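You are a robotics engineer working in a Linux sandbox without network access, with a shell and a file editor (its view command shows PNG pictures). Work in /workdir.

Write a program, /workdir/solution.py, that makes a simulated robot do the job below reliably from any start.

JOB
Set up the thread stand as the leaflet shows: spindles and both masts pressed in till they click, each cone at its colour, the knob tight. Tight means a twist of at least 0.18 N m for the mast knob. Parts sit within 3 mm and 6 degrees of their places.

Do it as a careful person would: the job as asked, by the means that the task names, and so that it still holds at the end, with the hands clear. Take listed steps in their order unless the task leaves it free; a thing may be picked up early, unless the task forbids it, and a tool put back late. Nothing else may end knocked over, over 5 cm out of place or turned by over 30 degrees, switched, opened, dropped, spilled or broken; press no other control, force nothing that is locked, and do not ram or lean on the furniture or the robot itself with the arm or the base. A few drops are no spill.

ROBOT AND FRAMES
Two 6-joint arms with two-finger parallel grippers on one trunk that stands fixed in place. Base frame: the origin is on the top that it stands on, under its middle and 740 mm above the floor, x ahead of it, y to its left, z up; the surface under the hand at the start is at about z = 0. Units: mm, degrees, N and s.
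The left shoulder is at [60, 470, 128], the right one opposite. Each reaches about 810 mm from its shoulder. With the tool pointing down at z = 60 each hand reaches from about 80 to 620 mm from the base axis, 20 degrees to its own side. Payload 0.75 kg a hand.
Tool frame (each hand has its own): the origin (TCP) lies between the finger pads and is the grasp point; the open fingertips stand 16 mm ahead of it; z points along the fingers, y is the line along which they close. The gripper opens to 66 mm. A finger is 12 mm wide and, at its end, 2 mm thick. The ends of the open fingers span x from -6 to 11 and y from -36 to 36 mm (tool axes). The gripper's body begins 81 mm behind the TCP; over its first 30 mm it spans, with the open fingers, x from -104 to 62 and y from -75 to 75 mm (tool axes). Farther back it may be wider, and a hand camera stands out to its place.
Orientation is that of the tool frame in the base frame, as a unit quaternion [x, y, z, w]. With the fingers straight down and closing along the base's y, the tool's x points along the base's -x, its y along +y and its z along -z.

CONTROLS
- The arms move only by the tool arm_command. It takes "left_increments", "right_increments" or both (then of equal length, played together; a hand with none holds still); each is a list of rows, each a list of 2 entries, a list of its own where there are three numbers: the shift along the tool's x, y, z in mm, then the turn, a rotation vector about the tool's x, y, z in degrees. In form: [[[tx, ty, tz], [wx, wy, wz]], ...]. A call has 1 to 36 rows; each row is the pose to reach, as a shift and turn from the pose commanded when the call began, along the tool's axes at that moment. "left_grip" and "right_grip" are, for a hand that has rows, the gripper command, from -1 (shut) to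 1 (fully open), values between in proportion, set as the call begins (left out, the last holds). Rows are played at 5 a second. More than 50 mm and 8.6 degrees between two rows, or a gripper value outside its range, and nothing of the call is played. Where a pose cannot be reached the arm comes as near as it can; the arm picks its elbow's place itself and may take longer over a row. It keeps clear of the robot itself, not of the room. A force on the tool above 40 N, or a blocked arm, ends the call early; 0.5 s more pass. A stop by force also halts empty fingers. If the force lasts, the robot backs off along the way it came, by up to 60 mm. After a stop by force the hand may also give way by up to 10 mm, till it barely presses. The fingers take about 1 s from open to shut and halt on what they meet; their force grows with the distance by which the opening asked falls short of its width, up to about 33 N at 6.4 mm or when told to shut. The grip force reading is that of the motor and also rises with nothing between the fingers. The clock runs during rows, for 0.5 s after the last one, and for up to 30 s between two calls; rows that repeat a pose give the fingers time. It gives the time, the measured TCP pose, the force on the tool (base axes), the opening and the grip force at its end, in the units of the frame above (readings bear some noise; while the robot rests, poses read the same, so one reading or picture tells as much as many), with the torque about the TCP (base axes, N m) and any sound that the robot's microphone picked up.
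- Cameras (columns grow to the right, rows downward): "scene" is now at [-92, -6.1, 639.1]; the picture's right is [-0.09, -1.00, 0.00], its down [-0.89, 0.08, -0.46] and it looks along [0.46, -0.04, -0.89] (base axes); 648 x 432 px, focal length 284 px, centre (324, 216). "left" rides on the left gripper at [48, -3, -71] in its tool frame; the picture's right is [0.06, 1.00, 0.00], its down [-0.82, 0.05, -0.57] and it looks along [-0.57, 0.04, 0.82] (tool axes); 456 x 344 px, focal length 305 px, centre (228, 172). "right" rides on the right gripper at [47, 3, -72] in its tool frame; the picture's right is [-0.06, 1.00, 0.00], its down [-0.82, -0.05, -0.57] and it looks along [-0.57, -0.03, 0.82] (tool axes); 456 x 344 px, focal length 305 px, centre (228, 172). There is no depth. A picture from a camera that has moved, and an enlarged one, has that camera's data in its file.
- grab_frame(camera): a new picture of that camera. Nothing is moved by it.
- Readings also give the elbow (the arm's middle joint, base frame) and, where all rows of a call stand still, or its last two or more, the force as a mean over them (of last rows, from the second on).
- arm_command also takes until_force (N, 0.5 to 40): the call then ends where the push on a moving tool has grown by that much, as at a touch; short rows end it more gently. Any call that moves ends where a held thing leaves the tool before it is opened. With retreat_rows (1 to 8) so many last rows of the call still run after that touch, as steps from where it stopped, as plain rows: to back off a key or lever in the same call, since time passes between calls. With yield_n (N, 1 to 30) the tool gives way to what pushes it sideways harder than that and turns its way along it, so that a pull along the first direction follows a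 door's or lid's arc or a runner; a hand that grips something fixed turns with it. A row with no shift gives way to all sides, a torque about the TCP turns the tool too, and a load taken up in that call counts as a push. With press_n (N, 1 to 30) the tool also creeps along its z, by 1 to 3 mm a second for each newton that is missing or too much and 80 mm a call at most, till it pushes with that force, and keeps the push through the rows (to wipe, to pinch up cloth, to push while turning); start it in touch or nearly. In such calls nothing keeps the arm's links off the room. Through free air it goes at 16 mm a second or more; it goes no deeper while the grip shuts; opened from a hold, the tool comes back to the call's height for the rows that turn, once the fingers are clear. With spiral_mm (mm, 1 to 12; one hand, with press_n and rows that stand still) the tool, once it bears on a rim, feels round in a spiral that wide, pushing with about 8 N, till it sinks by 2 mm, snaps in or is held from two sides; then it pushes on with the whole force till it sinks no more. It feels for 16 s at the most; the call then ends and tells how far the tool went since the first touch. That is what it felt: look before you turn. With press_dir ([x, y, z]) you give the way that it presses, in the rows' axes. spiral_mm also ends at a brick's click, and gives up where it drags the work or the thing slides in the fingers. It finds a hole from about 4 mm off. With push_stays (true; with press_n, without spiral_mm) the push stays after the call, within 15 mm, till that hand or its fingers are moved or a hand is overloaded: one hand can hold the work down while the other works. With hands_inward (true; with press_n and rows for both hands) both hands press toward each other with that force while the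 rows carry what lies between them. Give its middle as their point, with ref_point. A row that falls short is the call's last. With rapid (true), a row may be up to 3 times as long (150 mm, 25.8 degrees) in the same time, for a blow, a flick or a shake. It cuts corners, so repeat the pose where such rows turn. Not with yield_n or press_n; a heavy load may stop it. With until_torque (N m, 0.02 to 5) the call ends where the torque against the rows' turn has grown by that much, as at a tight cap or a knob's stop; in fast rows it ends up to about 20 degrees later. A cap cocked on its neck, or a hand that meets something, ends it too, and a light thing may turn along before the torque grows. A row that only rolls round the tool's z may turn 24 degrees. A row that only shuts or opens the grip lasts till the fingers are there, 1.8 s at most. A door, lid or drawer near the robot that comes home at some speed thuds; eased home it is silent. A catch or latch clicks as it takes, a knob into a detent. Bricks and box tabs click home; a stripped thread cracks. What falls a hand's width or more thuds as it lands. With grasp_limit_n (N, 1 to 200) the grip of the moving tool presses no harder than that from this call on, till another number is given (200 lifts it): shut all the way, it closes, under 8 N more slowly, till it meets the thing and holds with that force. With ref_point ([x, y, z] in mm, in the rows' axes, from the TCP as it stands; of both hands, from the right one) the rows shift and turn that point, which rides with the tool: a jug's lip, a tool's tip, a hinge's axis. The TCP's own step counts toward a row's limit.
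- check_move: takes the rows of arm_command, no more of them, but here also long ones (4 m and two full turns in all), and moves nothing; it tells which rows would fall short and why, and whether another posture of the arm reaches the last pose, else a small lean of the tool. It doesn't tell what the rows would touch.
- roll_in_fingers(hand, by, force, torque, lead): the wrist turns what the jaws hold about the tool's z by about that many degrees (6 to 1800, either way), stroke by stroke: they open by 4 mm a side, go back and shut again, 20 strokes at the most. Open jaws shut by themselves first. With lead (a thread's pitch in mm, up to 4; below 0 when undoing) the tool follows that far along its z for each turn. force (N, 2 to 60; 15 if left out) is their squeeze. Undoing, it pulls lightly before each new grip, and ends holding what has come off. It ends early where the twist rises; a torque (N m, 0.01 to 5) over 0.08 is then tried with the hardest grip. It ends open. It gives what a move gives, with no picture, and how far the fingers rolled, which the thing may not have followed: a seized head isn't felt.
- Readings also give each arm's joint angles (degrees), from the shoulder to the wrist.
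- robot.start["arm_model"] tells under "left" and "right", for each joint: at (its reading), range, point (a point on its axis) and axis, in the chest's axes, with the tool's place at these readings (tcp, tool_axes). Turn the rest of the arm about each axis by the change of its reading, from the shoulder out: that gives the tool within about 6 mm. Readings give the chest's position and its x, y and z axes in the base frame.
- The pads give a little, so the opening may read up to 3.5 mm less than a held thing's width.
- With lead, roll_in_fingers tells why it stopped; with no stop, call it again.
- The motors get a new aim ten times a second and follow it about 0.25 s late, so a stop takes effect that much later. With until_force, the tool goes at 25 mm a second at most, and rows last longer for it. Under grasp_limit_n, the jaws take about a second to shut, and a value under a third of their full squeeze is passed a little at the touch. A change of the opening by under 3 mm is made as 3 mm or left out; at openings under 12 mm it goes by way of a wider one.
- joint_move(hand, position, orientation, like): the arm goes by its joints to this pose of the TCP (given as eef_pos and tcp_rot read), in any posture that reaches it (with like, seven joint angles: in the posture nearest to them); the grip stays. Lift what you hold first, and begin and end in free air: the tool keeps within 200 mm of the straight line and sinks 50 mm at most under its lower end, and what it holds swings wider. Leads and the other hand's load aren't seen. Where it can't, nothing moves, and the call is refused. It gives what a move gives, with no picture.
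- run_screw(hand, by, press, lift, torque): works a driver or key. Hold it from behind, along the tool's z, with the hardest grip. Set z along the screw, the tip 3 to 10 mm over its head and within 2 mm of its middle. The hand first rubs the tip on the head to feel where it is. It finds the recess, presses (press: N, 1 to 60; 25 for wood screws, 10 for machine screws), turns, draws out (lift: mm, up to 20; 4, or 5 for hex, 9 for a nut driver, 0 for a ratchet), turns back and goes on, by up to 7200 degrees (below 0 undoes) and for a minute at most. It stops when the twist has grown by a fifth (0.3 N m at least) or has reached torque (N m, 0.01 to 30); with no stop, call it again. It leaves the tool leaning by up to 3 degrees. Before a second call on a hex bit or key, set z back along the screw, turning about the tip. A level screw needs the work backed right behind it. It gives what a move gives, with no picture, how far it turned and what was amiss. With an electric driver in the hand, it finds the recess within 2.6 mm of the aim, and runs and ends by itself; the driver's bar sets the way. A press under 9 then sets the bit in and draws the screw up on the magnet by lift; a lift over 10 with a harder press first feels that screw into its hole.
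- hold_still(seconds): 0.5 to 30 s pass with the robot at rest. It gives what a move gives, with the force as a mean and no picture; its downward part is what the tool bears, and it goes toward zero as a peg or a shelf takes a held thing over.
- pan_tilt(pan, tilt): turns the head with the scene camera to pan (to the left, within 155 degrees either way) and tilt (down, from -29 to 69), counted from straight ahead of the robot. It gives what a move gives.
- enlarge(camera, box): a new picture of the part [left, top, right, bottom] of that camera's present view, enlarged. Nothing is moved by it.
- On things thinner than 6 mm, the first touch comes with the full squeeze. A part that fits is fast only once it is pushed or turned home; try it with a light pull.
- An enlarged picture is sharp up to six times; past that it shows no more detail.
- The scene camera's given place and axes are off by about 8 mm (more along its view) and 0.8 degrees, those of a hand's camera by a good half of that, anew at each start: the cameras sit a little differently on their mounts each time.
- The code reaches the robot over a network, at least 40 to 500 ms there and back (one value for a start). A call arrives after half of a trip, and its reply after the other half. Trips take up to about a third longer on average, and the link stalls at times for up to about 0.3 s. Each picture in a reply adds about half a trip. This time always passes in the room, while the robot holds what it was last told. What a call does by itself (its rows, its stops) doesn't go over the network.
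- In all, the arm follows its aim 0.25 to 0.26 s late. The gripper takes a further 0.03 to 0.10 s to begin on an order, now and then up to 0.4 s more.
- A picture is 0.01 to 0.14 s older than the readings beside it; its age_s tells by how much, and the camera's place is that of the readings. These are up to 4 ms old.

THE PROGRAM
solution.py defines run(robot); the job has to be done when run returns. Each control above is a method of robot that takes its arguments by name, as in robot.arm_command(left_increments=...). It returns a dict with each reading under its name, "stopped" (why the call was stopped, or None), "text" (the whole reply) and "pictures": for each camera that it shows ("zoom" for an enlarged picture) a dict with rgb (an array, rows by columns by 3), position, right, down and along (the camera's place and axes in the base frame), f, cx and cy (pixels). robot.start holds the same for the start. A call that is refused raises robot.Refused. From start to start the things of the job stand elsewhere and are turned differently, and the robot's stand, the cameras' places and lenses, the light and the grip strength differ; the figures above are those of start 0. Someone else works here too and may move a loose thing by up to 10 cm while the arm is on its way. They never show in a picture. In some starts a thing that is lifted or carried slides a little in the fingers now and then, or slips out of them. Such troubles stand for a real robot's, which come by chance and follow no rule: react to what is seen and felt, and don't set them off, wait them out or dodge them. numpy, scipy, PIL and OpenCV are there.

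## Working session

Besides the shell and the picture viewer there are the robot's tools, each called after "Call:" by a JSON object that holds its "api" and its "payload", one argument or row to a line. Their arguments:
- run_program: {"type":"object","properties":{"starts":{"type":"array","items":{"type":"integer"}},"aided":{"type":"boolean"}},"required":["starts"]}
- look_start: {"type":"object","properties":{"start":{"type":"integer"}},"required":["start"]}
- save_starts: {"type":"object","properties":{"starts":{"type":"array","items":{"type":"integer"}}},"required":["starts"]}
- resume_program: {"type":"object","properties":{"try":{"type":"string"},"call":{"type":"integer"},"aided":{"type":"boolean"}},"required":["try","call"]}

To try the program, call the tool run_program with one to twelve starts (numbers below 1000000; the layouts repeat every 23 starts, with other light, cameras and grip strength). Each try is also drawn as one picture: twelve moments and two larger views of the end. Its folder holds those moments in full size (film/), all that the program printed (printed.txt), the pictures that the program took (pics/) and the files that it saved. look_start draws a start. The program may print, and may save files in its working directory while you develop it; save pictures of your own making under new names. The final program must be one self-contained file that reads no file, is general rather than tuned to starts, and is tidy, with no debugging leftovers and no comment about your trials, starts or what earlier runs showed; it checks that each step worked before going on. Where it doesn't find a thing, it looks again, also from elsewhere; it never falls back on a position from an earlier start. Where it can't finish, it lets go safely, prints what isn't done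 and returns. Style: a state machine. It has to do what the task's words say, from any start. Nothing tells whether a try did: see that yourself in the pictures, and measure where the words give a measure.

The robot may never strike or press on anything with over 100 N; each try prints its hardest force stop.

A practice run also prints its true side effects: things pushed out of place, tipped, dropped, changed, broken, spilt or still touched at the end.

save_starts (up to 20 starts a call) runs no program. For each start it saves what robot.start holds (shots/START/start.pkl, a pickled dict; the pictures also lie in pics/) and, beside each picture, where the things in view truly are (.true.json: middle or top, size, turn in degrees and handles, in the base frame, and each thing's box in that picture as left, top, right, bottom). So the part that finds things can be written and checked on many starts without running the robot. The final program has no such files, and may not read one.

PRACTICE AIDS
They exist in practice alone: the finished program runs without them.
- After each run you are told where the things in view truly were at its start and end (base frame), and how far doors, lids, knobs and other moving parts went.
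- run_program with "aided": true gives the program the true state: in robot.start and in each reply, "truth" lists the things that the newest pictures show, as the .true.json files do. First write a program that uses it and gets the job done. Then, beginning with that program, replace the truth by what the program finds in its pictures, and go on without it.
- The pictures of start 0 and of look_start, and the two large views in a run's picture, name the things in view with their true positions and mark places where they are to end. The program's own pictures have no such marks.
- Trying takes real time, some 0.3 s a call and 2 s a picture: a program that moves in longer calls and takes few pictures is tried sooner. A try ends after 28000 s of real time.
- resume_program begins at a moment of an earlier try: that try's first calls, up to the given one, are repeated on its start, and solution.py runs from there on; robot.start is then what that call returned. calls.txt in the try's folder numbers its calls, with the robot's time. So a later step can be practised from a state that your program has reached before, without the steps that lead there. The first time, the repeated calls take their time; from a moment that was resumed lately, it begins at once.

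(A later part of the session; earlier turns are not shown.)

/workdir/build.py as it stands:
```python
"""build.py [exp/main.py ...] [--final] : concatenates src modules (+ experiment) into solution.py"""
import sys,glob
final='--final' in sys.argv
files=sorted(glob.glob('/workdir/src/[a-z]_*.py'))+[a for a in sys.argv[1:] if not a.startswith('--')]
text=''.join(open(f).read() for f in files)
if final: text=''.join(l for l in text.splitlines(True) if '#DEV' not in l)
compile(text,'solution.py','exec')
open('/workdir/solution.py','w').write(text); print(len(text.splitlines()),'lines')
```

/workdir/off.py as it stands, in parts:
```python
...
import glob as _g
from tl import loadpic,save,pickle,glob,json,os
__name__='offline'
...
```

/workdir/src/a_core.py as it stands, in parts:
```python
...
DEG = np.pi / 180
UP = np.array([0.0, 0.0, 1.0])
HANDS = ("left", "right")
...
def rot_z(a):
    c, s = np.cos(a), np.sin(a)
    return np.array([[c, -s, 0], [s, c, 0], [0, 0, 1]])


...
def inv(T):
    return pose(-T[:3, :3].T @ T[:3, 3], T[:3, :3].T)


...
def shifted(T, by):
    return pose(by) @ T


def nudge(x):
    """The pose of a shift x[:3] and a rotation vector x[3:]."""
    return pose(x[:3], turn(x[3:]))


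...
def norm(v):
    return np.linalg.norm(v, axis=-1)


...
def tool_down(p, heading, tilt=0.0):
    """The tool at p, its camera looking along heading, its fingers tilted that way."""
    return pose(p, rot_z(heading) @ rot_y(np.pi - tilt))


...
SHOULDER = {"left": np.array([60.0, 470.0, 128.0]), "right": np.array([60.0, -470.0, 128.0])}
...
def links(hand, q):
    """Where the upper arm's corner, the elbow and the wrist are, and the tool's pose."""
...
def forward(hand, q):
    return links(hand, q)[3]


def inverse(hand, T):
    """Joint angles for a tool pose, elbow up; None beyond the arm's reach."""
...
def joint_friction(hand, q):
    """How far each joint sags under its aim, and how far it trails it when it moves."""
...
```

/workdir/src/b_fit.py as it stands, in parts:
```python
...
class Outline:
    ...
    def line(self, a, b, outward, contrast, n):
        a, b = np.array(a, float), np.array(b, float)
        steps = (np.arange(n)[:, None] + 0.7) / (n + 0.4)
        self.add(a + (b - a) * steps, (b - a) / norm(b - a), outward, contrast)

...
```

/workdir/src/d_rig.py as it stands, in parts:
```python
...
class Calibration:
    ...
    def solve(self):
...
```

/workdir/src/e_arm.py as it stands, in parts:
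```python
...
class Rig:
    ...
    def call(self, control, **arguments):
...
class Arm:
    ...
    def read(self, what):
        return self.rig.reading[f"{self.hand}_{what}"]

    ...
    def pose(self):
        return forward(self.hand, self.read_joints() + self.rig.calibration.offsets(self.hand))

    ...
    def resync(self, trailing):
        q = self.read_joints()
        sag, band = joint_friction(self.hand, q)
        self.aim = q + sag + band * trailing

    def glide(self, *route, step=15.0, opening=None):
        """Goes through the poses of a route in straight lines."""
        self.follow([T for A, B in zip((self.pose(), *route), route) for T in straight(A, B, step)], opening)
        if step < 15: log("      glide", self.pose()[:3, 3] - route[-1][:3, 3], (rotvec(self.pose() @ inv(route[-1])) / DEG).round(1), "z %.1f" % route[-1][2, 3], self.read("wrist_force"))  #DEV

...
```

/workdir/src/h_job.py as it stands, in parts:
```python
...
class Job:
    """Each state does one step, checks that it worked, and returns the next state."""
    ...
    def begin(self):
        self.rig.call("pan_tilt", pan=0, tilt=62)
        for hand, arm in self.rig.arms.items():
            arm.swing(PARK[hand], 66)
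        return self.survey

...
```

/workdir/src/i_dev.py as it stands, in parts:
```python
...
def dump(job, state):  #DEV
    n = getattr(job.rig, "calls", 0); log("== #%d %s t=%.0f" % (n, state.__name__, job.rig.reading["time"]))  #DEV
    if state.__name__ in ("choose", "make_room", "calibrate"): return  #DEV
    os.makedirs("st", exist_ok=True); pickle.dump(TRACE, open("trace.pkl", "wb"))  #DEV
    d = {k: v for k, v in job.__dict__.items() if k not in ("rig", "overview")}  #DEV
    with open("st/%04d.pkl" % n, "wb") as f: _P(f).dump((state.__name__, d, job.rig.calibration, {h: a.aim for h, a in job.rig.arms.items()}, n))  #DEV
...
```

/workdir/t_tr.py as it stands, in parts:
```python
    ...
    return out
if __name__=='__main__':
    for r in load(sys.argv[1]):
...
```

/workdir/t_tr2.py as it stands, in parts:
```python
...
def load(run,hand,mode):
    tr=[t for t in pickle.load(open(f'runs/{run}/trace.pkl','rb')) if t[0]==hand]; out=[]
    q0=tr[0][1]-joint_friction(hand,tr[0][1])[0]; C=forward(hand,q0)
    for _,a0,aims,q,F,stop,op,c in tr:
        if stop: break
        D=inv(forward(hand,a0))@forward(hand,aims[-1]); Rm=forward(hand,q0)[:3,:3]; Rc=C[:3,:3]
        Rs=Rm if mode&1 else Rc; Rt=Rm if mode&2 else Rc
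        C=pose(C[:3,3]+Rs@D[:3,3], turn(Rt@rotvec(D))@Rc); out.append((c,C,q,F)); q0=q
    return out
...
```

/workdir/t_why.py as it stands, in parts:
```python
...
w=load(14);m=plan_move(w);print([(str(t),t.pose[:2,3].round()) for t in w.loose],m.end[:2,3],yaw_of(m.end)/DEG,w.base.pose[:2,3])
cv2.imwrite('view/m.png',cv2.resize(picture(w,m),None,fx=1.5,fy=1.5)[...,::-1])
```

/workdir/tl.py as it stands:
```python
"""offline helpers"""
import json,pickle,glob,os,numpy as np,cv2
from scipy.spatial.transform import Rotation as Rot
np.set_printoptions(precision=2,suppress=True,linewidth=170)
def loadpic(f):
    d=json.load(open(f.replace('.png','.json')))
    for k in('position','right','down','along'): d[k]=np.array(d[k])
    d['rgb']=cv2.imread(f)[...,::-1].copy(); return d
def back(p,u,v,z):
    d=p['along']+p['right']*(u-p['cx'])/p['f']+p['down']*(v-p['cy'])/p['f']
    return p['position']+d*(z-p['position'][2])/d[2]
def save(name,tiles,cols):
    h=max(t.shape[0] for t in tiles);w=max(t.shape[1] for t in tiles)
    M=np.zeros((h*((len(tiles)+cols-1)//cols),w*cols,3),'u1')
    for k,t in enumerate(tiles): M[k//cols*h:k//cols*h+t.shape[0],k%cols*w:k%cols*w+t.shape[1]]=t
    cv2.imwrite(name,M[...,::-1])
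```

```bash
cd /workdir && cat > t_tr3.py <<'EOF'
from off import *
import sys
def load(run,hand):
    tr=[t for t in pickle.load(open(f'runs/{run}/trace.pkl','rb')) if t[0]==hand]; out=[]
    q0=tr[0][1]-joint_friction(hand,tr[0][1])[0]; C=forward(hand,q0)
    for _,a0,aims,q,F,stop,op,c in tr:
        M=C@inv(forward(hand,a0)); true=[inverse(hand,M@forward(hand,a)) for a in aims]; before=inverse(hand,C)
        C=forward(hand,q) if stop else M@forward(hand,aims[-1])
        if not stop and before is not None and all(t is not None for t in true): out.append(dict(call=c,before=before,true=np.array(true),q0=q0,q=q,F=np.array(F),op=op))
        q0=q
    return out
if __name__=='__main__':
    import matplotlib; matplotlib.use('Agg'); import matplotlib.pyplot as plt
    cases=[a.split(':') for a in sys.argv[1:]]
    fig,ax=plt.subplots(len(cases),5,figsize=(19,2.6*len(cases)))
    for k,(run,hand) in enumerate(cases):
        d=load(run,hand); lag=np.array([r['true'][-1]-r['q'] for r in d])/DEG; c=[r['call'] for r in d]
        dq=np.array([r['q']-r['q0'] for r in d])/DEG; n=np.array([len(r['true']) for r in d])
        for j in range(5):
            ax[k,j].scatter(c,lag[:,j],c=np.where(dq[:,j]>.25,'r',np.where(dq[:,j]<-.25,'b','grey')),s=np.where(n>12,22,6)); ax[k,j].set_ylim(-3,3); ax[k,j].grid(); ax[k,j].set_title(f'{run} {hand} j{j+1}',size=8)
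    plt.tight_layout(); plt.savefig('view/m.png',dpi=90)
EOF
python3 t_tr3.py 030_start6:right 030_start5:right 030_start8:right 030_start5:left
```

```text
Traceback (most recent call last):
  File "/workdir/t_tr3.py", line 13, in <module>
    import matplotlib; matplotlib.use('Agg'); import matplotlib.pyplot as plt
    ^^^^^^^^^^^^^^^^^
ModuleNotFoundError: No module named 'matplotlib'
```

```bash
cd /workdir && cat >> tl.py <<'EOF'
def scatter(x,y,cols=None,ylim=None,title='',size=(370,230),r=None):
    x=np.array(x,float);y=np.array(y,float);W,H=size;im=np.full((H,W,3),255,'u1')
    lo,hi=ylim or (y.min(),y.max()); X=lambda v:int(25+(v-x.min())/(np.ptp(x)+1e-9)*(W-35)); Y=lambda v:int(H-14-(np.clip(v,lo,hi)-lo)/(hi-lo+1e-9)*(H-30))
    for g in np.linspace(lo,hi,7): cv2.line(im,(25,Y(g)),(W-5,Y(g)),(215,215,215)); cv2.putText(im,'%.1f'%g,(0,Y(g)+3),0,.3,(0,0,0))
    for i in range(len(x)): cv2.circle(im,(X(x[i]),Y(y[i])),2 if r is None else int(r[i]),(0,0,0) if cols is None else tuple(int(c) for c in cols[i]),-1)
    cv2.putText(im,f'{title}  x {x.min():.0f}..{x.max():.0f}',(28,11),0,.38,(0,0,0)); return im
EOF
python3 - <<'EOF'
s=open('/workdir/t_tr3.py').read()
s=s[:s.index("    import matplotlib")]+'''    t=[]
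    for run,hand in [a.split(':') for a in sys.argv[1:]]:
        d=load(run,hand); lag=np.array([r['true'][-1]-r['q'] for r in d])/DEG; c=[r['call'] for r in d]
        dq=np.array([r['q']-r['q0'] for r in d])/DEG; n=np.array([len(r['true']) for r in d])
        for j in range(5):
            t.append(scatter(c,lag[:,j],[(255,0,0) if v>.25 else (0,0,255) if v<-.25 else (160,160,160) for v in dq[:,j]],(-3,3),f'{run} {hand} j{j+1}',r=np.where(n>12,3,2)))
    save('view/m.png',t,5)
'''
open('/workdir/t_tr3.py','w').write(s)
EOF
python3 t_tr3.py 030_start6:right 030_start5:right 030_start8:right 030_start5:left
```

```text
Traceback (most recent call last):
  File "/workdir/t_tr3.py", line 18, in <module>
    t.append(scatter(c,lag[:,j],[(255,0,0) if v>.25 else (0,0,255) if v<-.25 else (160,160,160) for v in dq[:,j]],(-3,3),f'{run} {hand} j{j+1}',r=np.where(n>12,3,2)))
             ^^^^^^^
NameError: name 'scatter' is not defined
```

View /workdir/view/m.png

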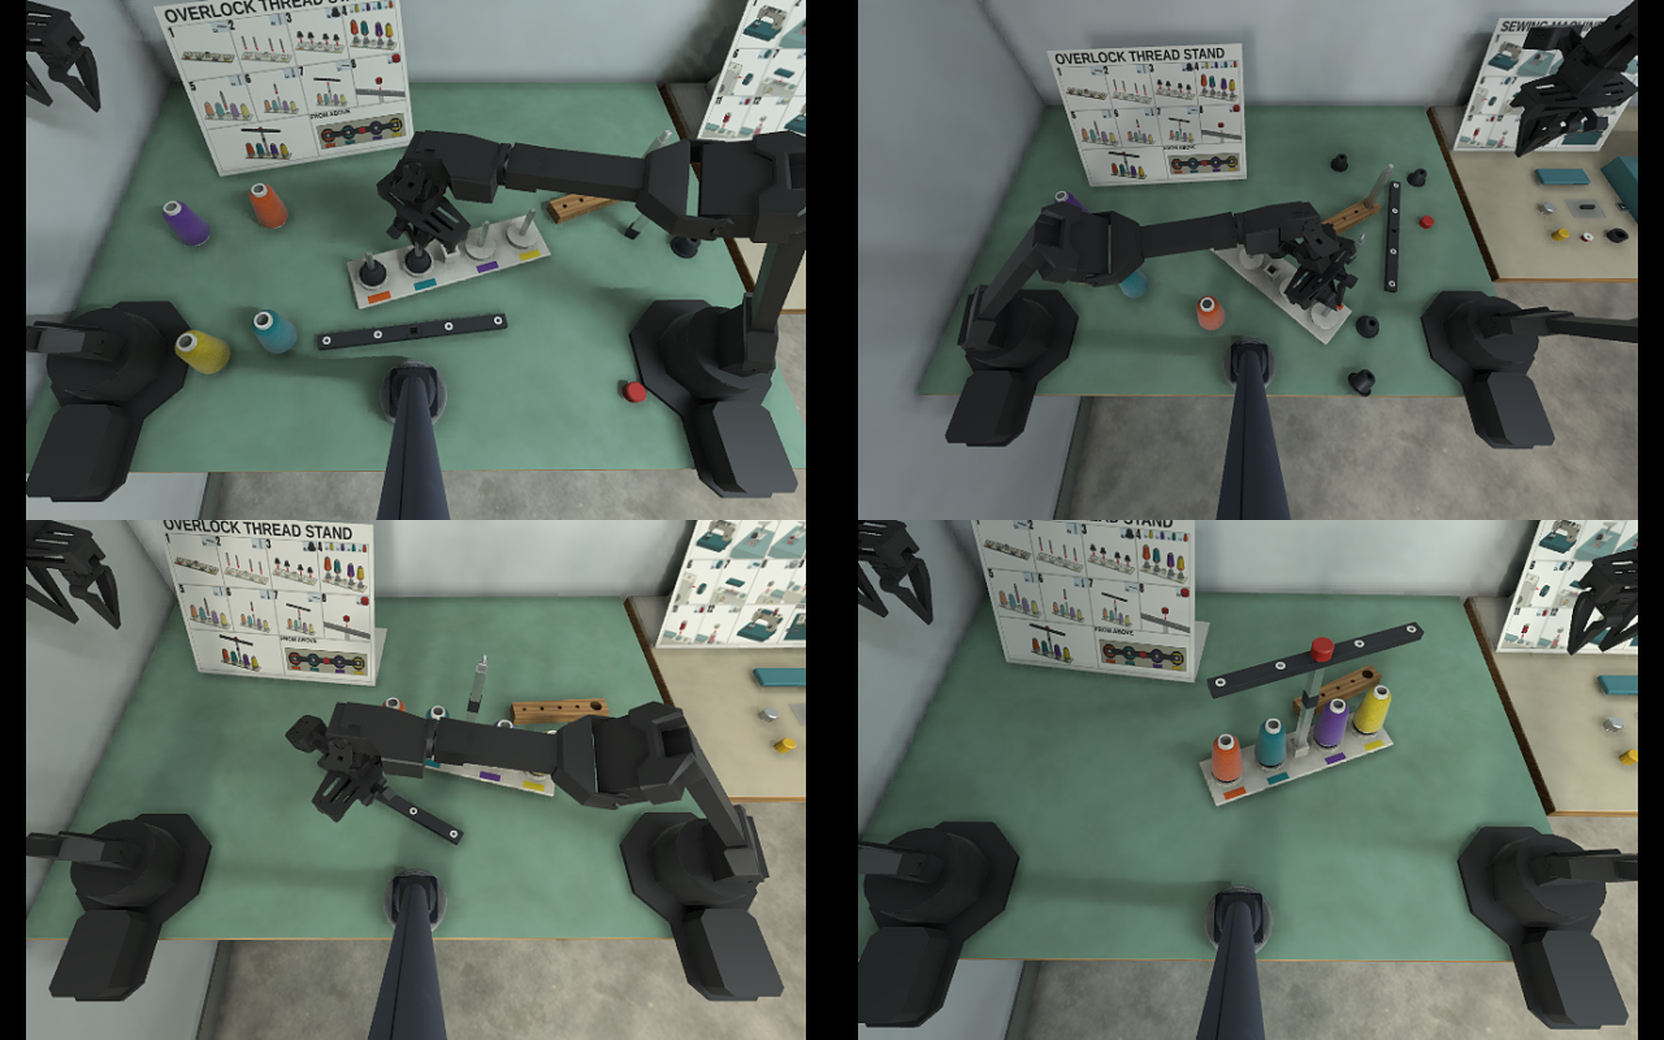

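```bash
cd /workdir && sed -i 's/from tl import loadpic,save,/from tl import scatter,loadpic,save,/' off.py && python3 t_tr3.py 030_start6:right 030_start5:right 030_start8:right 030_start5:left && echo ok
```

```text
ok
```

View /workdir/view/m.png

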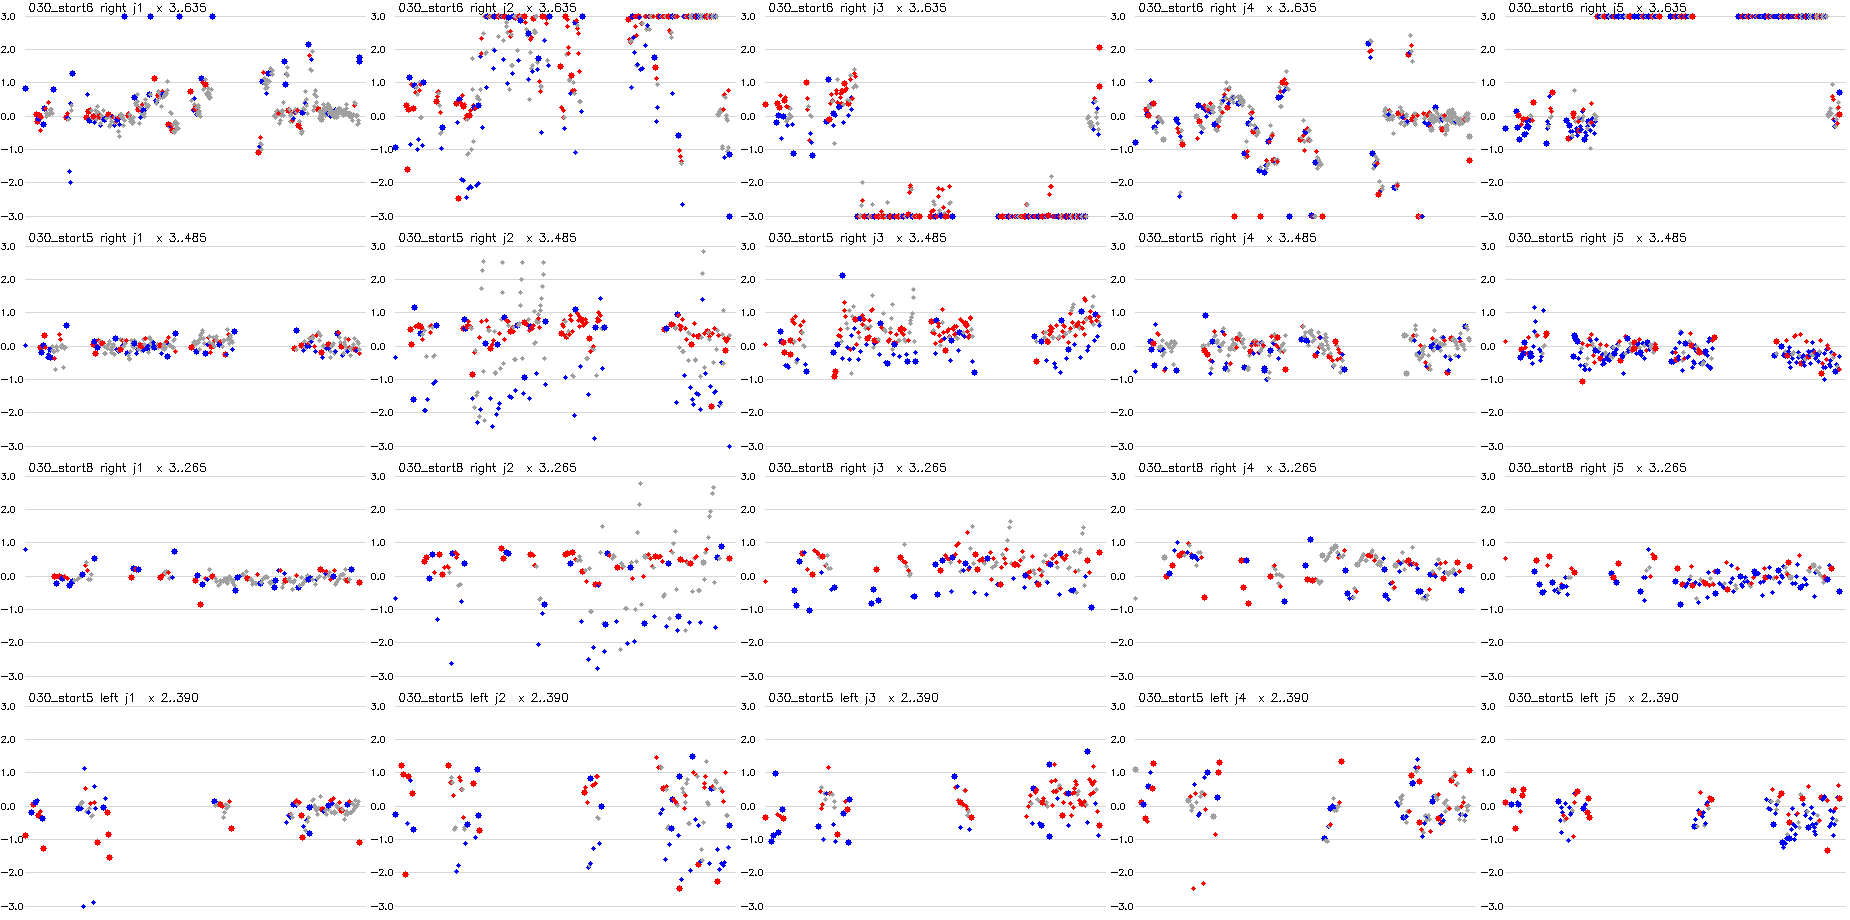

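```bash
cd /workdir && sed -n 186,204p runs/030_start6/log.txt | cut -c1-250; cat > t_tr4.py <<'EOF'
from t_tr3 import *
def feats(hand,q):
    _,elbow,wrist,T=links(hand,q); out=rot_z(q[0])[:,0]
    e,w,t=[(p-SHOULDER[hand])@out for p in (elbow,wrist,T[:3,3])]
    return e,w-e,t-w
def rows(run,hand):
    d=load(run,hand); R=[]
    for r in d:
        if run=='030_start6' and hand=='right' and 178<r['call']: break
        t=np.vstack([r['before'],r['true']])
        if norm(t[-1]-t[-2])>1e-9 or abs(r['F'][2])>4.5 or norm(r['F'][:2])>8: continue
        dq=(r['q']-r['q0'])/DEG; s=np.zeros(6)
        for j in range(6):
            st=np.diff(t[:,j])/DEG; k=np.nonzero(abs(st)>1e-6)[0]
            if not len(k): continue
            sg=np.sign(st[k[-1]]); run_=0
            for x in st[::-1]:
                if x*sg<0: break
                run_+=abs(x)
            mono=np.all(st*sg>=-1e-6)
            if (mono and dq[j]*sg>0.3) or run_>(4 if j==1 else 2): s[j]=sg
        J=np.array([(inverse(hand,nudge(dx)@forward(hand,r['q']))-r['q'])/1e-5 for dx in 1e-5*np.eye(6)]).T if r['q'][2]>26*DEG else None
        if J is not None: R.append(dict(r,lag=(t[-1]-r['q'])/DEG,s=s,f=np.array(feats(hand,r['q']))/300,J=J/DEG,dq=dq,n=len(t)-1,v=(t[-2]-t[-3])/DEG))
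    return R
if __name__=='__main__':
  tiles=[]
  for run in sys.argv[1:]:
    for hand in HANDS:
        R=rows(run,hand)
        if len(R)<45: continue
        A=[];b=[];tag=[]
        for r in R:
            e,w,t=r['f']; L=np.dot(r['f'].cumsum()*300,[0.0091,0.0084,0.0029])/5
            for j in range(5):
                if r['s'][j]==0: continue
                x=np.zeros((5,4)); g=[0,L,w+.3*t,0,t][j]; x[j]=[1,g,r['s'][j],r['s'][j]*abs(g)]
                A.append(np.r_[x.ravel(),r['J'][j]*[1,1,1,.003,.003,.003]]);b.append(r['lag'][j]);tag.append((j,r['s'][j],r['q'][j]/DEG,r['n'],r['v'][j],g))
        A=np.array(A);b=np.array(b);tag=np.array(tag);w=np.ones(len(b))
        for _ in range(5):
            p=np.linalg.solve(A.T@(A*w[:,None])+np.eye(26)*.01,A.T@(w*b));res=b-A@p;w=1/(1+(res/.4)**2)
        print(run,hand,len(R),'sh',p[4:8],'el',p[8:12],'wa',p[2].round(2),'ro',p[14].round(2),'pi',p[16:20],'sd',np.array([1.48*np.median(abs(res[tag[:,0]==j])) for j in range(5)]))
        if len(tiles)<20:
          for j,c in ((1,2),(1,4),(2,2),(2,4),(4,4)):
            m=tag[:,0]==j; tiles.append(scatter(np.clip(tag[m,c],-1.5,1.5) if c==4 else tag[m,c],res[m],[(255,0,0) if s>0 else (0,0,255) for s in tag[m,1]],(-.9,.9),f'{run} {hand} j{j+1} vs {"q" if c==2 else "v"}'))
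  save('view/m.png',tiles,5)
EOF
python3 t_tr4.py 030_start{5,8,4,3,2,1,6} 028_start0
```

```text
      glide [-0.17  0.65 -2.15] [ 0.2  0.  -0.5] z 84.4 [0.7, 0.6, 23.7]
      #175 arm_command ["right hand out of reach, approached as far as the arm can: row 1 (row 1: the arm can't take that pose from this posture; short by 0.0 mm and 3.0 degrees)"]
      opening 31.6 31.9 0.0
      glide [ -3.53  -7.25 -25.3 ] [-0.7  0.2 -0.1] z 124.7 [1.3, -0.1, -2.6]
   #177 spindle q=0.68 n=32 d [ 0.9  0.2  0.1  0.   0.  -0. ] at [282.1 -49.   12.8]
== #177 choose t=353
== #177 press t=353
press spindle right
      glide [ 0.04  0.32 -1.61] [-0.1 -0.4  0.1] z 124.7 [0.3, 0.6, 0.0]
      glide [-0.85  0.82 -0.88] [ 0.  -0.2  0.1] z 120.7 [0.8, 1.0, 0.2]
      glide [-0.85  0.43  2.34] [-0.  -0.1 -0. ] z 116.7 [0.1, 0.5, 0.7]
      press 12 [ 0.87 -1.34 -8.54] F [1.7, 2.7, 10.0]
      press 18 [ 0.77 -1.03 -8.51] F [2.2, 2.8, 12.8]
      press 23 [ 0.49  0.46 -8.96] F [2.7, 5.1, 21.2]
      press 27 [ 0.2   0.55 -9.06] F [3.3, 1.5, 19.5]
      press 31 [ -0.31  -1.55 -12.61] F [1.7, 1.2, 22.9]
      press 34 [ -1.13  -2.83 -21.43] F [1.1, 1.4, 22.8]
      glide [ 1.95 -1.48  0.87] [-0.2  0.1 -0.1] z 132.7 [0.3, 1.0, -1.9]
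SETBACK press the spindle did not click
030_start5 left 104 sh [-0.18 -0.87  0.35  0.51] el [-0.36  0.06  0.36  0.04] wa 0.08 ro 0.11 pi [ 0.11 -0.76  0.26 -0.03] sd [0.13 0.24 0.31 0.15 0.3 ]
030_start5 right 203 sh [ 0.01 -0.88  0.42  0.55] el [-0.37  0.08  0.51 -0.15] wa 0.13 ro 0.13 pi [ 0.01 -0.65  0.16  0.27] sd [0.14 0.2  0.28 0.17 0.21]
030_start8 right 117 sh [-0.18 -0.86  0.5   0.47] el [-0.18 -0.    1.06 -0.72] wa 0.12 ro 0.1 pi [-0.11  0.17  0.15  1.04] sd [0.14 0.19 0.2  0.19 0.21]
030_start4 left 54 sh [ 0.16 -1.04  0.71  0.27] el [-0.73  0.86  0.82 -0.62] wa 0.13 ro 0.14 pi [-0.29 -0.23  0.21 -0.6 ] sd [0.13 0.17 0.25 0.16 0.22]
030_start4 right 132 sh [-0.07 -0.94  0.58  0.39] el [-0.35 -0.04  0.65 -0.22] wa 0.06 ro 0.12 pi [ 0.06 -0.53  0.17  0.14] sd [0.15 0.19 0.24 0.14 0.25]
030_start3 right 118 sh [-0.33 -0.77  0.52  0.44] el [-0.3  -0.    0.52 -0.05] wa 0.09 ro 0.07 pi [-0.02 -0.2   0.24 -0.27] sd [0.08 0.15 0.19 0.15 0.22]
030_start2 right 118 sh [-0.14 -0.81  0.44  0.5 ] el [ 0.13 -0.51 -0.09  0.51] wa 0.09 ro 0.12 pi [ 0.13 -0.31  0.24 -0.55] sd [0.11 0.12 0.21 0.17 0.21]
030_start1 right 63 sh [-0.23 -0.74  0.57  0.42] el [-0.25 -0.16  0.61 -0.19] wa 0.03 ro 0.17 pi [-0.   -1.31  0.26 -0.67] sd [0.16 0.14 0.29 0.2  0.28]
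030_start6 left 105 sh [ 0.1  -0.89  0.7   0.3 ] el [ 0.88 -1.4   0.49 -0.03] wa 0.1 ro 0.13 pi [-0.03 -0.07  0.22  0.37] sd [0.17 0.17 0.26 0.22 0.27]
030_start6 right 59 sh [ 0.41 -1.15  0.53  0.39] el [-0.41  0.32  0.29  0.07] wa 0.03 ro 0.08 pi [-0.21 -0.77  0.19  0.27] sd [0.2  0.16 0.25 0.15 0.2 ]
028_start0 left 66 sh [-0.27 -0.75  0.64  0.32] el [-0.03 -0.43  0.65 -0.22] wa 0.04 ro 0.05 pi [ 0.19 -0.31  0.21  0.08] sd [0.08 0.15 0.21 0.16 0.2 ]
028_start0 right 151 sh [ 0.   -0.89  0.62  0.38] el [-0.28 -0.02  0.85 -0.57] wa 0.1 ro 0.16 pi [-0.13 -0.17  0.25 -0.33] sd [0.11 0.15 0.21 0.18 0.22]
```

View /workdir/view/m.png

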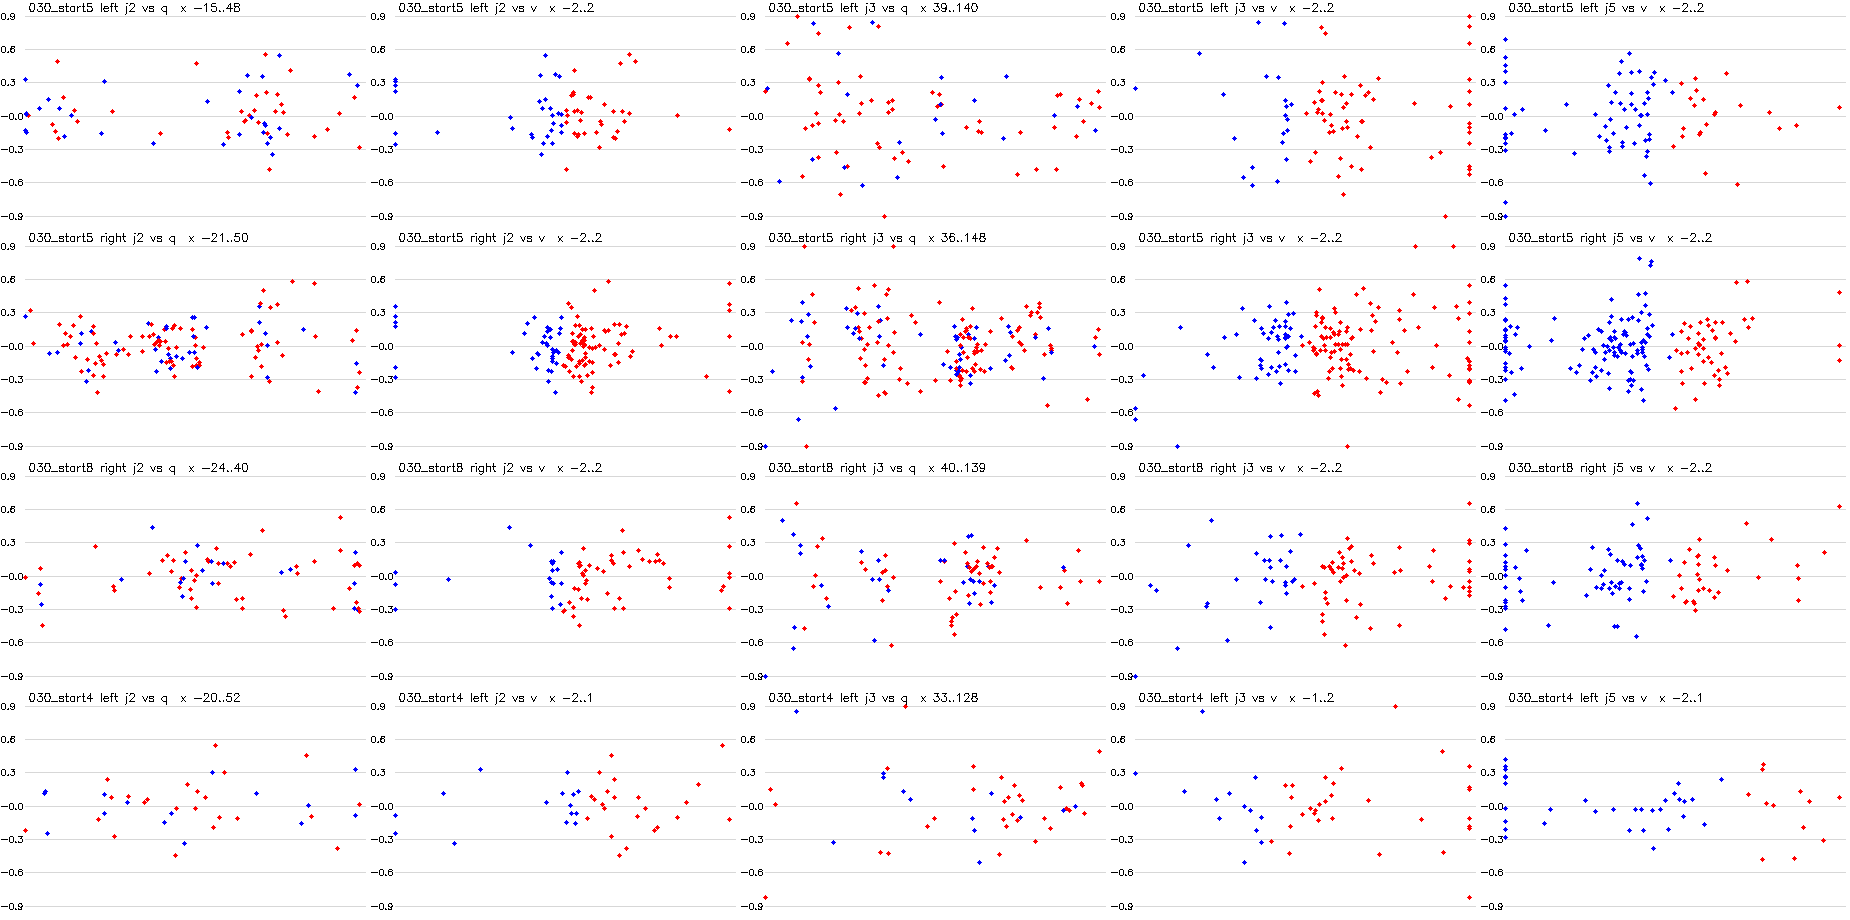

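```bash
cd /workdir && cat > t_tr5.py <<'EOF'
from t_tr4 import *
P=[[] for _ in range(5)]; H=[]
for run in sys.argv[1:]:
    for hand in HANDS:
        R=rows(run,hand)
        for r in R:
            load_=np.dot(r['f'].cumsum()*300,[0.0091,0.0084,0.0029])
            r['res']=r['lag']-np.array([0,-.1-.174*load_,-.33,0,-.4*r['f'][2],0])-r['s']*np.array([.09,.55+.082*abs(load_),.42,.11,.21,.15])
        for a,b in zip(R,R[1:]):
            if b['call']-a['call']>2: continue
            if norm(b['true'][-1]-b['before'])<1e-9: H.append(np.r_[b['n'],b['dq']]); continue
            for j in range(5):
                if a['s'][j] and b['s'][j]: P[j].append((abs(b['dq'][j]),b['res'][j]-a['res'][j],a['res'][j],b['res'][j],a['s'][j]!=b['s'][j],b['q'][j]/DEG))
sd=lambda x:1.48*np.median(abs(x-np.median(x)))
for j in range(5):
    p=np.array(P[j]); print('j',j+1,end=' ')
    for lo,hi in ((0,.6),(.6,1),(1,2),(2,4),(4,10),(10,200)):
        m=(p[:,0]>lo)&(p[:,0]<=hi)&(p[:,4]==0)
        if m.sum()>8: print(f'[{lo}-{hi}] n{m.sum()} sd {sd(p[m,1]):.2f}',end=' ')
    m=p[:,4]==1; print('| rev',m.sum(),'%.2f'%sd(p[m,1]))
H=np.array(H); print('hold',len(H),[round(sd(H[:,k]),2) for k in range(1,7)], H[:,1:].std(0))
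EOF
python3 t_tr5.py 030_start{5,8,4,3,2,1,6} 028_start0
```

```text
j 1 [0-0.6] n14 sd 0.19 [10-200] n44 sd 0.40 | rev 147 0.21
j 2 [0-0.6] n70 sd 0.13 [0.6-1] n56 sd 0.20 [1-2] n72 sd 0.20 [2-4] n23 sd 0.16 [4-10] n25 sd 0.20 [10-200] n67 sd 0.42 | rev 196 0.28
j 3 [0-0.6] n82 sd 0.13 [0.6-1] n112 sd 0.22 [1-2] n99 sd 0.31 [2-4] n82 sd 0.32 [4-10] n63 sd 0.34 [10-200] n75 sd 0.37 | rev 234 0.45
j 4 [0-0.6] n20 sd 0.18 [0.6-1] n12 sd 0.30 [4-10] n23 sd 0.26 [10-200] n24 sd 0.50 | rev 149 0.31
j 5 [0-0.6] n65 sd 0.20 [0.6-1] n108 sd 0.19 [1-2] n159 sd 0.23 [2-4] n83 sd 0.39 [4-10] n105 sd 0.31 [10-200] n65 sd 0.47 | rev 247 0.42
hold 106 [np.float64(0.04), np.float64(0.06), np.float64(0.07), np.float64(0.13), np.float64(0.12), np.float64(0.11)] [0.1  0.09 0.13 0.21 0.19 0.19]
```

```bash
cd /workdir && cat > t_tr6.py <<'EOF'
from t_tr4 import *
fr=np.arange(2,420,.25); tiles=[]; S={j:[] for j in range(5)}
for run in sys.argv[1:]:
    for hand in HANDS:
        R=rows(run,hand)
        if len(R)<90: continue
        for r in R:
            load_=np.dot(r['f'].cumsum()*300,[0.0091,0.0084,0.0029])
            r['res']=r['lag']-np.array([0,-.1-.174*load_,-.33,0,-.4*r['f'][2],0])-r['s']*np.array([.09,.55+.082*abs(load_),.42,.11,.21,.15])
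        for j in range(5):
            D=np.array([(a['q'][j],b['q'][j],b['res'][j]-a['res'][j],a['s'][j],b['s'][j]) for a,b in zip(R,R[1:]) if b['call']-a['call']<=2 and a['s'][j] and b['s'][j] and abs(b['dq'][j])<12])
            if len(D)<25: continue
            y=np.clip(D[:,2],-.8,.8); ex=[]
            for f in fr:
                A=np.c_[np.sin(f*D[:,1])-np.sin(f*D[:,0]),np.cos(f*D[:,1])-np.cos(f*D[:,0]),D[:,4]-D[:,3]]
                ex.append(1-np.sum((y-A@np.linalg.lstsq(A,y,rcond=None)[0])**2)/np.sum(y**2))
            S[j].append(ex); print(run,hand,j+1,len(D),fr[np.argmax(ex)],round(max(ex),2),end=' | ')
        print()
for j in range(5):
    if S[j]: tiles.append(scatter(fr,np.mean(S[j],0),None,(0,.6),f'j{j+1}',size=(900,230),r=np.ones(len(fr))))
save('view/m.png',tiles,2)
EOF
python3 t_tr6.py 030_start{5,8,4,3,2,1,6} 028_start0
```

```text
030_start5 left 2 29 152.25 0.7 | 030_start5 left 3 44 196.75 0.26 | 030_start5 left 5 52 250.5 0.21 | 
030_start5 right 2 57 28.5 0.21 | 030_start5 right 3 95 142.75 0.26 | 030_start5 right 5 113 365.0 0.18 | 
030_start8 right 2 26 115.75 0.48 | 030_start8 right 3 44 24.0 0.3 | 030_start8 right 5 58 410.25 0.24 | 
030_start4 right 2 50 193.0 0.24 | 030_start4 right 3 46 122.75 0.26 | 030_start4 right 5 61 419.75 0.27 | 
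030_start3 right 2 26 152.5 0.39 | 030_start3 right 3 51 52.75 0.27 | 030_start3 right 5 64 351.75 0.18 | 
030_start2 right 2 31 389.25 0.31 | 030_start2 right 3 52 90.5 0.21 | 030_start2 right 5 60 52.25 0.16 | 
030_start6 left 2 28 341.75 0.43 | 030_start6 left 3 37 45.0 0.31 | 030_start6 left 5 51 50.0 0.29 | 
028_start0 right 2 51 133.25 0.31 | 028_start0 right 3 60 179.25 0.36 | 028_start0 right 5 79 67.75 0.15 | 
```

```bash
cd /workdir && cat > exp/x2.py <<'EOF'
def run(robot):
    job = Job(robot); job.begin(); arm = job.rig.arms["right"]; out = {}
    top = tool_down((380, -330, 330), 25 * DEG)
    for name, size, n, count in (("a", 4, 2, 30), ("b", 4, 2, 30), ("slow", 4, 10, 30), ("small", 1.33, 2, 60), ("one", 4, 1, 30)):
        arm.glide(shifted(top, UP * 15)); arm.glide(top); rows = []
        for k in range(count):
            r = job.rig.call("arm_command", right_increments=[[[0, 0, size * (i + 1) / n], [0, 0, 0]] for i in range(n)] + [[[0, 0, size], [0, 0, 0]]])
            rows.append(np.r_[r["right_eef_pos"], r["right_joint angles"]])
        arm.resync(arm.aims([shifted(arm.pose(), -UP * 5)])[1]); out[name] = np.array(rows)
    pickle.dump(out, open("hops.pkl", "wb"))
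EOF
python3 build.py exp/x2.py
```

```text
1960 lines
```

Call:
{"api": "run_program", "payload": {
  "starts": [0]
}}

```text
start 0: the program ran to its end; ended at 285 s after 193 calls; force stops 0; side effects: none; picture: runs/031_start0/film.png
truly, at the start (base frame, mm): thread stand base middle [294.0, -5.0, 20.0], turned -90.0 degrees; cone holder middle [444.0, -402.0, 16.0], turned 111.0 degrees; overlock cone middle [271.0, 283.0, 48.0], turned -175.0 degrees; cone holder middle [156.0, -182.0, 16.0], turned -148.0 degrees; overlock cone middle [40.0, 164.0, 48.0], turned -158.0 degrees; cone holder middle [509.0, -138.0, 16.0], turned 128.0 degrees; overlock cone middle [347.0, 401.0, 48.0], turned -19.0 degrees; cone holder middle [261.0, -520.0, 16.0], turned 113.0 degrees; overlock cone middle [163.0, 339.0, 48.0], turned -9.0 degrees; thread guide bar middle [175.0, 41.0, 7.0], turned 85.0 degrees; spindle middle [370.0, -265.0, 59.0], turned -100.0 degrees; spindle middle [363.0, -302.0, 59.0], turned -100.0 degrees; spindle middle [356.0, -340.0, 59.0], turned -100.0 degrees; spindle middle [349.0, -377.0, 59.0], turned -100.0 degrees; lower mast middle [342.0, -416.0, 83.0], turned -100.0 degrees; mast extension middle [240.0, -306.0, 58.0], turned -77.0 degrees
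truly, at the end (base frame, mm): thread stand base middle [294.0, -5.0, 20.0], turned -90.0 degrees; cone holder middle [444.0, -402.0, 16.0], turned 111.0 degrees; overlock cone middle [271.0, 283.0, 48.0], turned -175.0 degrees; cone holder middle [156.0, -182.0, 16.0], turned -148.0 degrees; overlock cone middle [40.0, 164.0, 48.0], turned -158.0 degrees; cone holder middle [509.0, -138.0, 16.0], turned 128.0 degrees; overlock cone middle [347.0, 401.0, 48.0], turned -19.0 degrees; cone holder middle [261.0, -520.0, 16.0], turned 113.0 degrees; overlock cone middle [163.0, 339.0, 48.0], turned -9.0 degrees; thread guide bar middle [175.0, 41.0, 7.0], turned 85.0 degrees; spindle middle [370.0, -265.0, 59.0], turned -100.0 degrees; spindle middle [363.0, -302.0, 59.0], turned -100.0 degrees; spindle middle [356.0, -340.0, 59.0], turned -100.0 degrees; spindle middle [349.0, -377.0, 59.0], turned -100.0 degrees; lower mast middle [342.0, -416.0, 83.0], turned -100.0 degrees; mast extension middle [240.0, -306.0, 58.0], turned -77.0 degrees
```

```bash
cd /workdir && cat > t2.py <<'EOF'
from off import *
o=pickle.load(open('runs/031_start0/hops.pkl','rb')); t=[]
for k,a in o.items():
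    i=np.arange(len(a)); res=np.array([a[:,c]-np.polyval(np.polyfit(i,a[:,c],3),i) for c in range(a.shape[1])]).T
    print(k,'sd xyz',res[:,:3].std(0),'step sd',np.diff(res[:,:3],axis=0).std(0),'joints',res[:,3:].std(0),'ac',[round(float(np.corrcoef(res[:-1,c],res[1:,c])[0,1]),2) for c in range(3)])
    o[k]=res
for c in range(3): print('a vs',[(k,round(float(np.corrcoef(o['a'][:,c],o[k][:,c])[0,1]),2)) for k in ('b','slow','one')])
EOF
python3 t2.py
```

```text
a sd xyz [0.3  0.17 0.48] step sd [0.43 0.25 0.42] joints [0.03 0.05 0.   0.1  0.02 0.07 0.03] ac [0.01, -0.04, 0.6]
b sd xyz [0.26 0.13 0.63] step sd [0.33 0.16 0.61] joints [0.   0.07 0.   0.09 0.02 0.07 0.  ] ac [0.2, 0.24, 0.53]
slow sd xyz [0.31 0.15 0.66] step sd [0.41 0.22 0.77] joints [0.02 0.06 0.   0.12 0.02 0.08 0.02] ac [0.13, -0.14, 0.34]
small sd xyz [0.24 0.22 0.44] step sd [0.3  0.22 0.61] joints [0.02 0.07 0.   0.12 0.02 0.08 0.03] ac [0.24, 0.46, 0.08]
one sd xyz [0.21 0.13 0.48] step sd [0.32 0.2  0.49] joints [0.   0.05 0.   0.09 0.   0.07 0.03] ac [-0.11, -0.21, 0.47]
a vs [('b', -0.07), ('slow', -0.22), ('one', -0.22)]
a vs [('b', -0.37), ('slow', 0.03), ('one', 0.24)]
a vs [('b', 0.5), ('slow', 0.44), ('one', 0.28)]
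```

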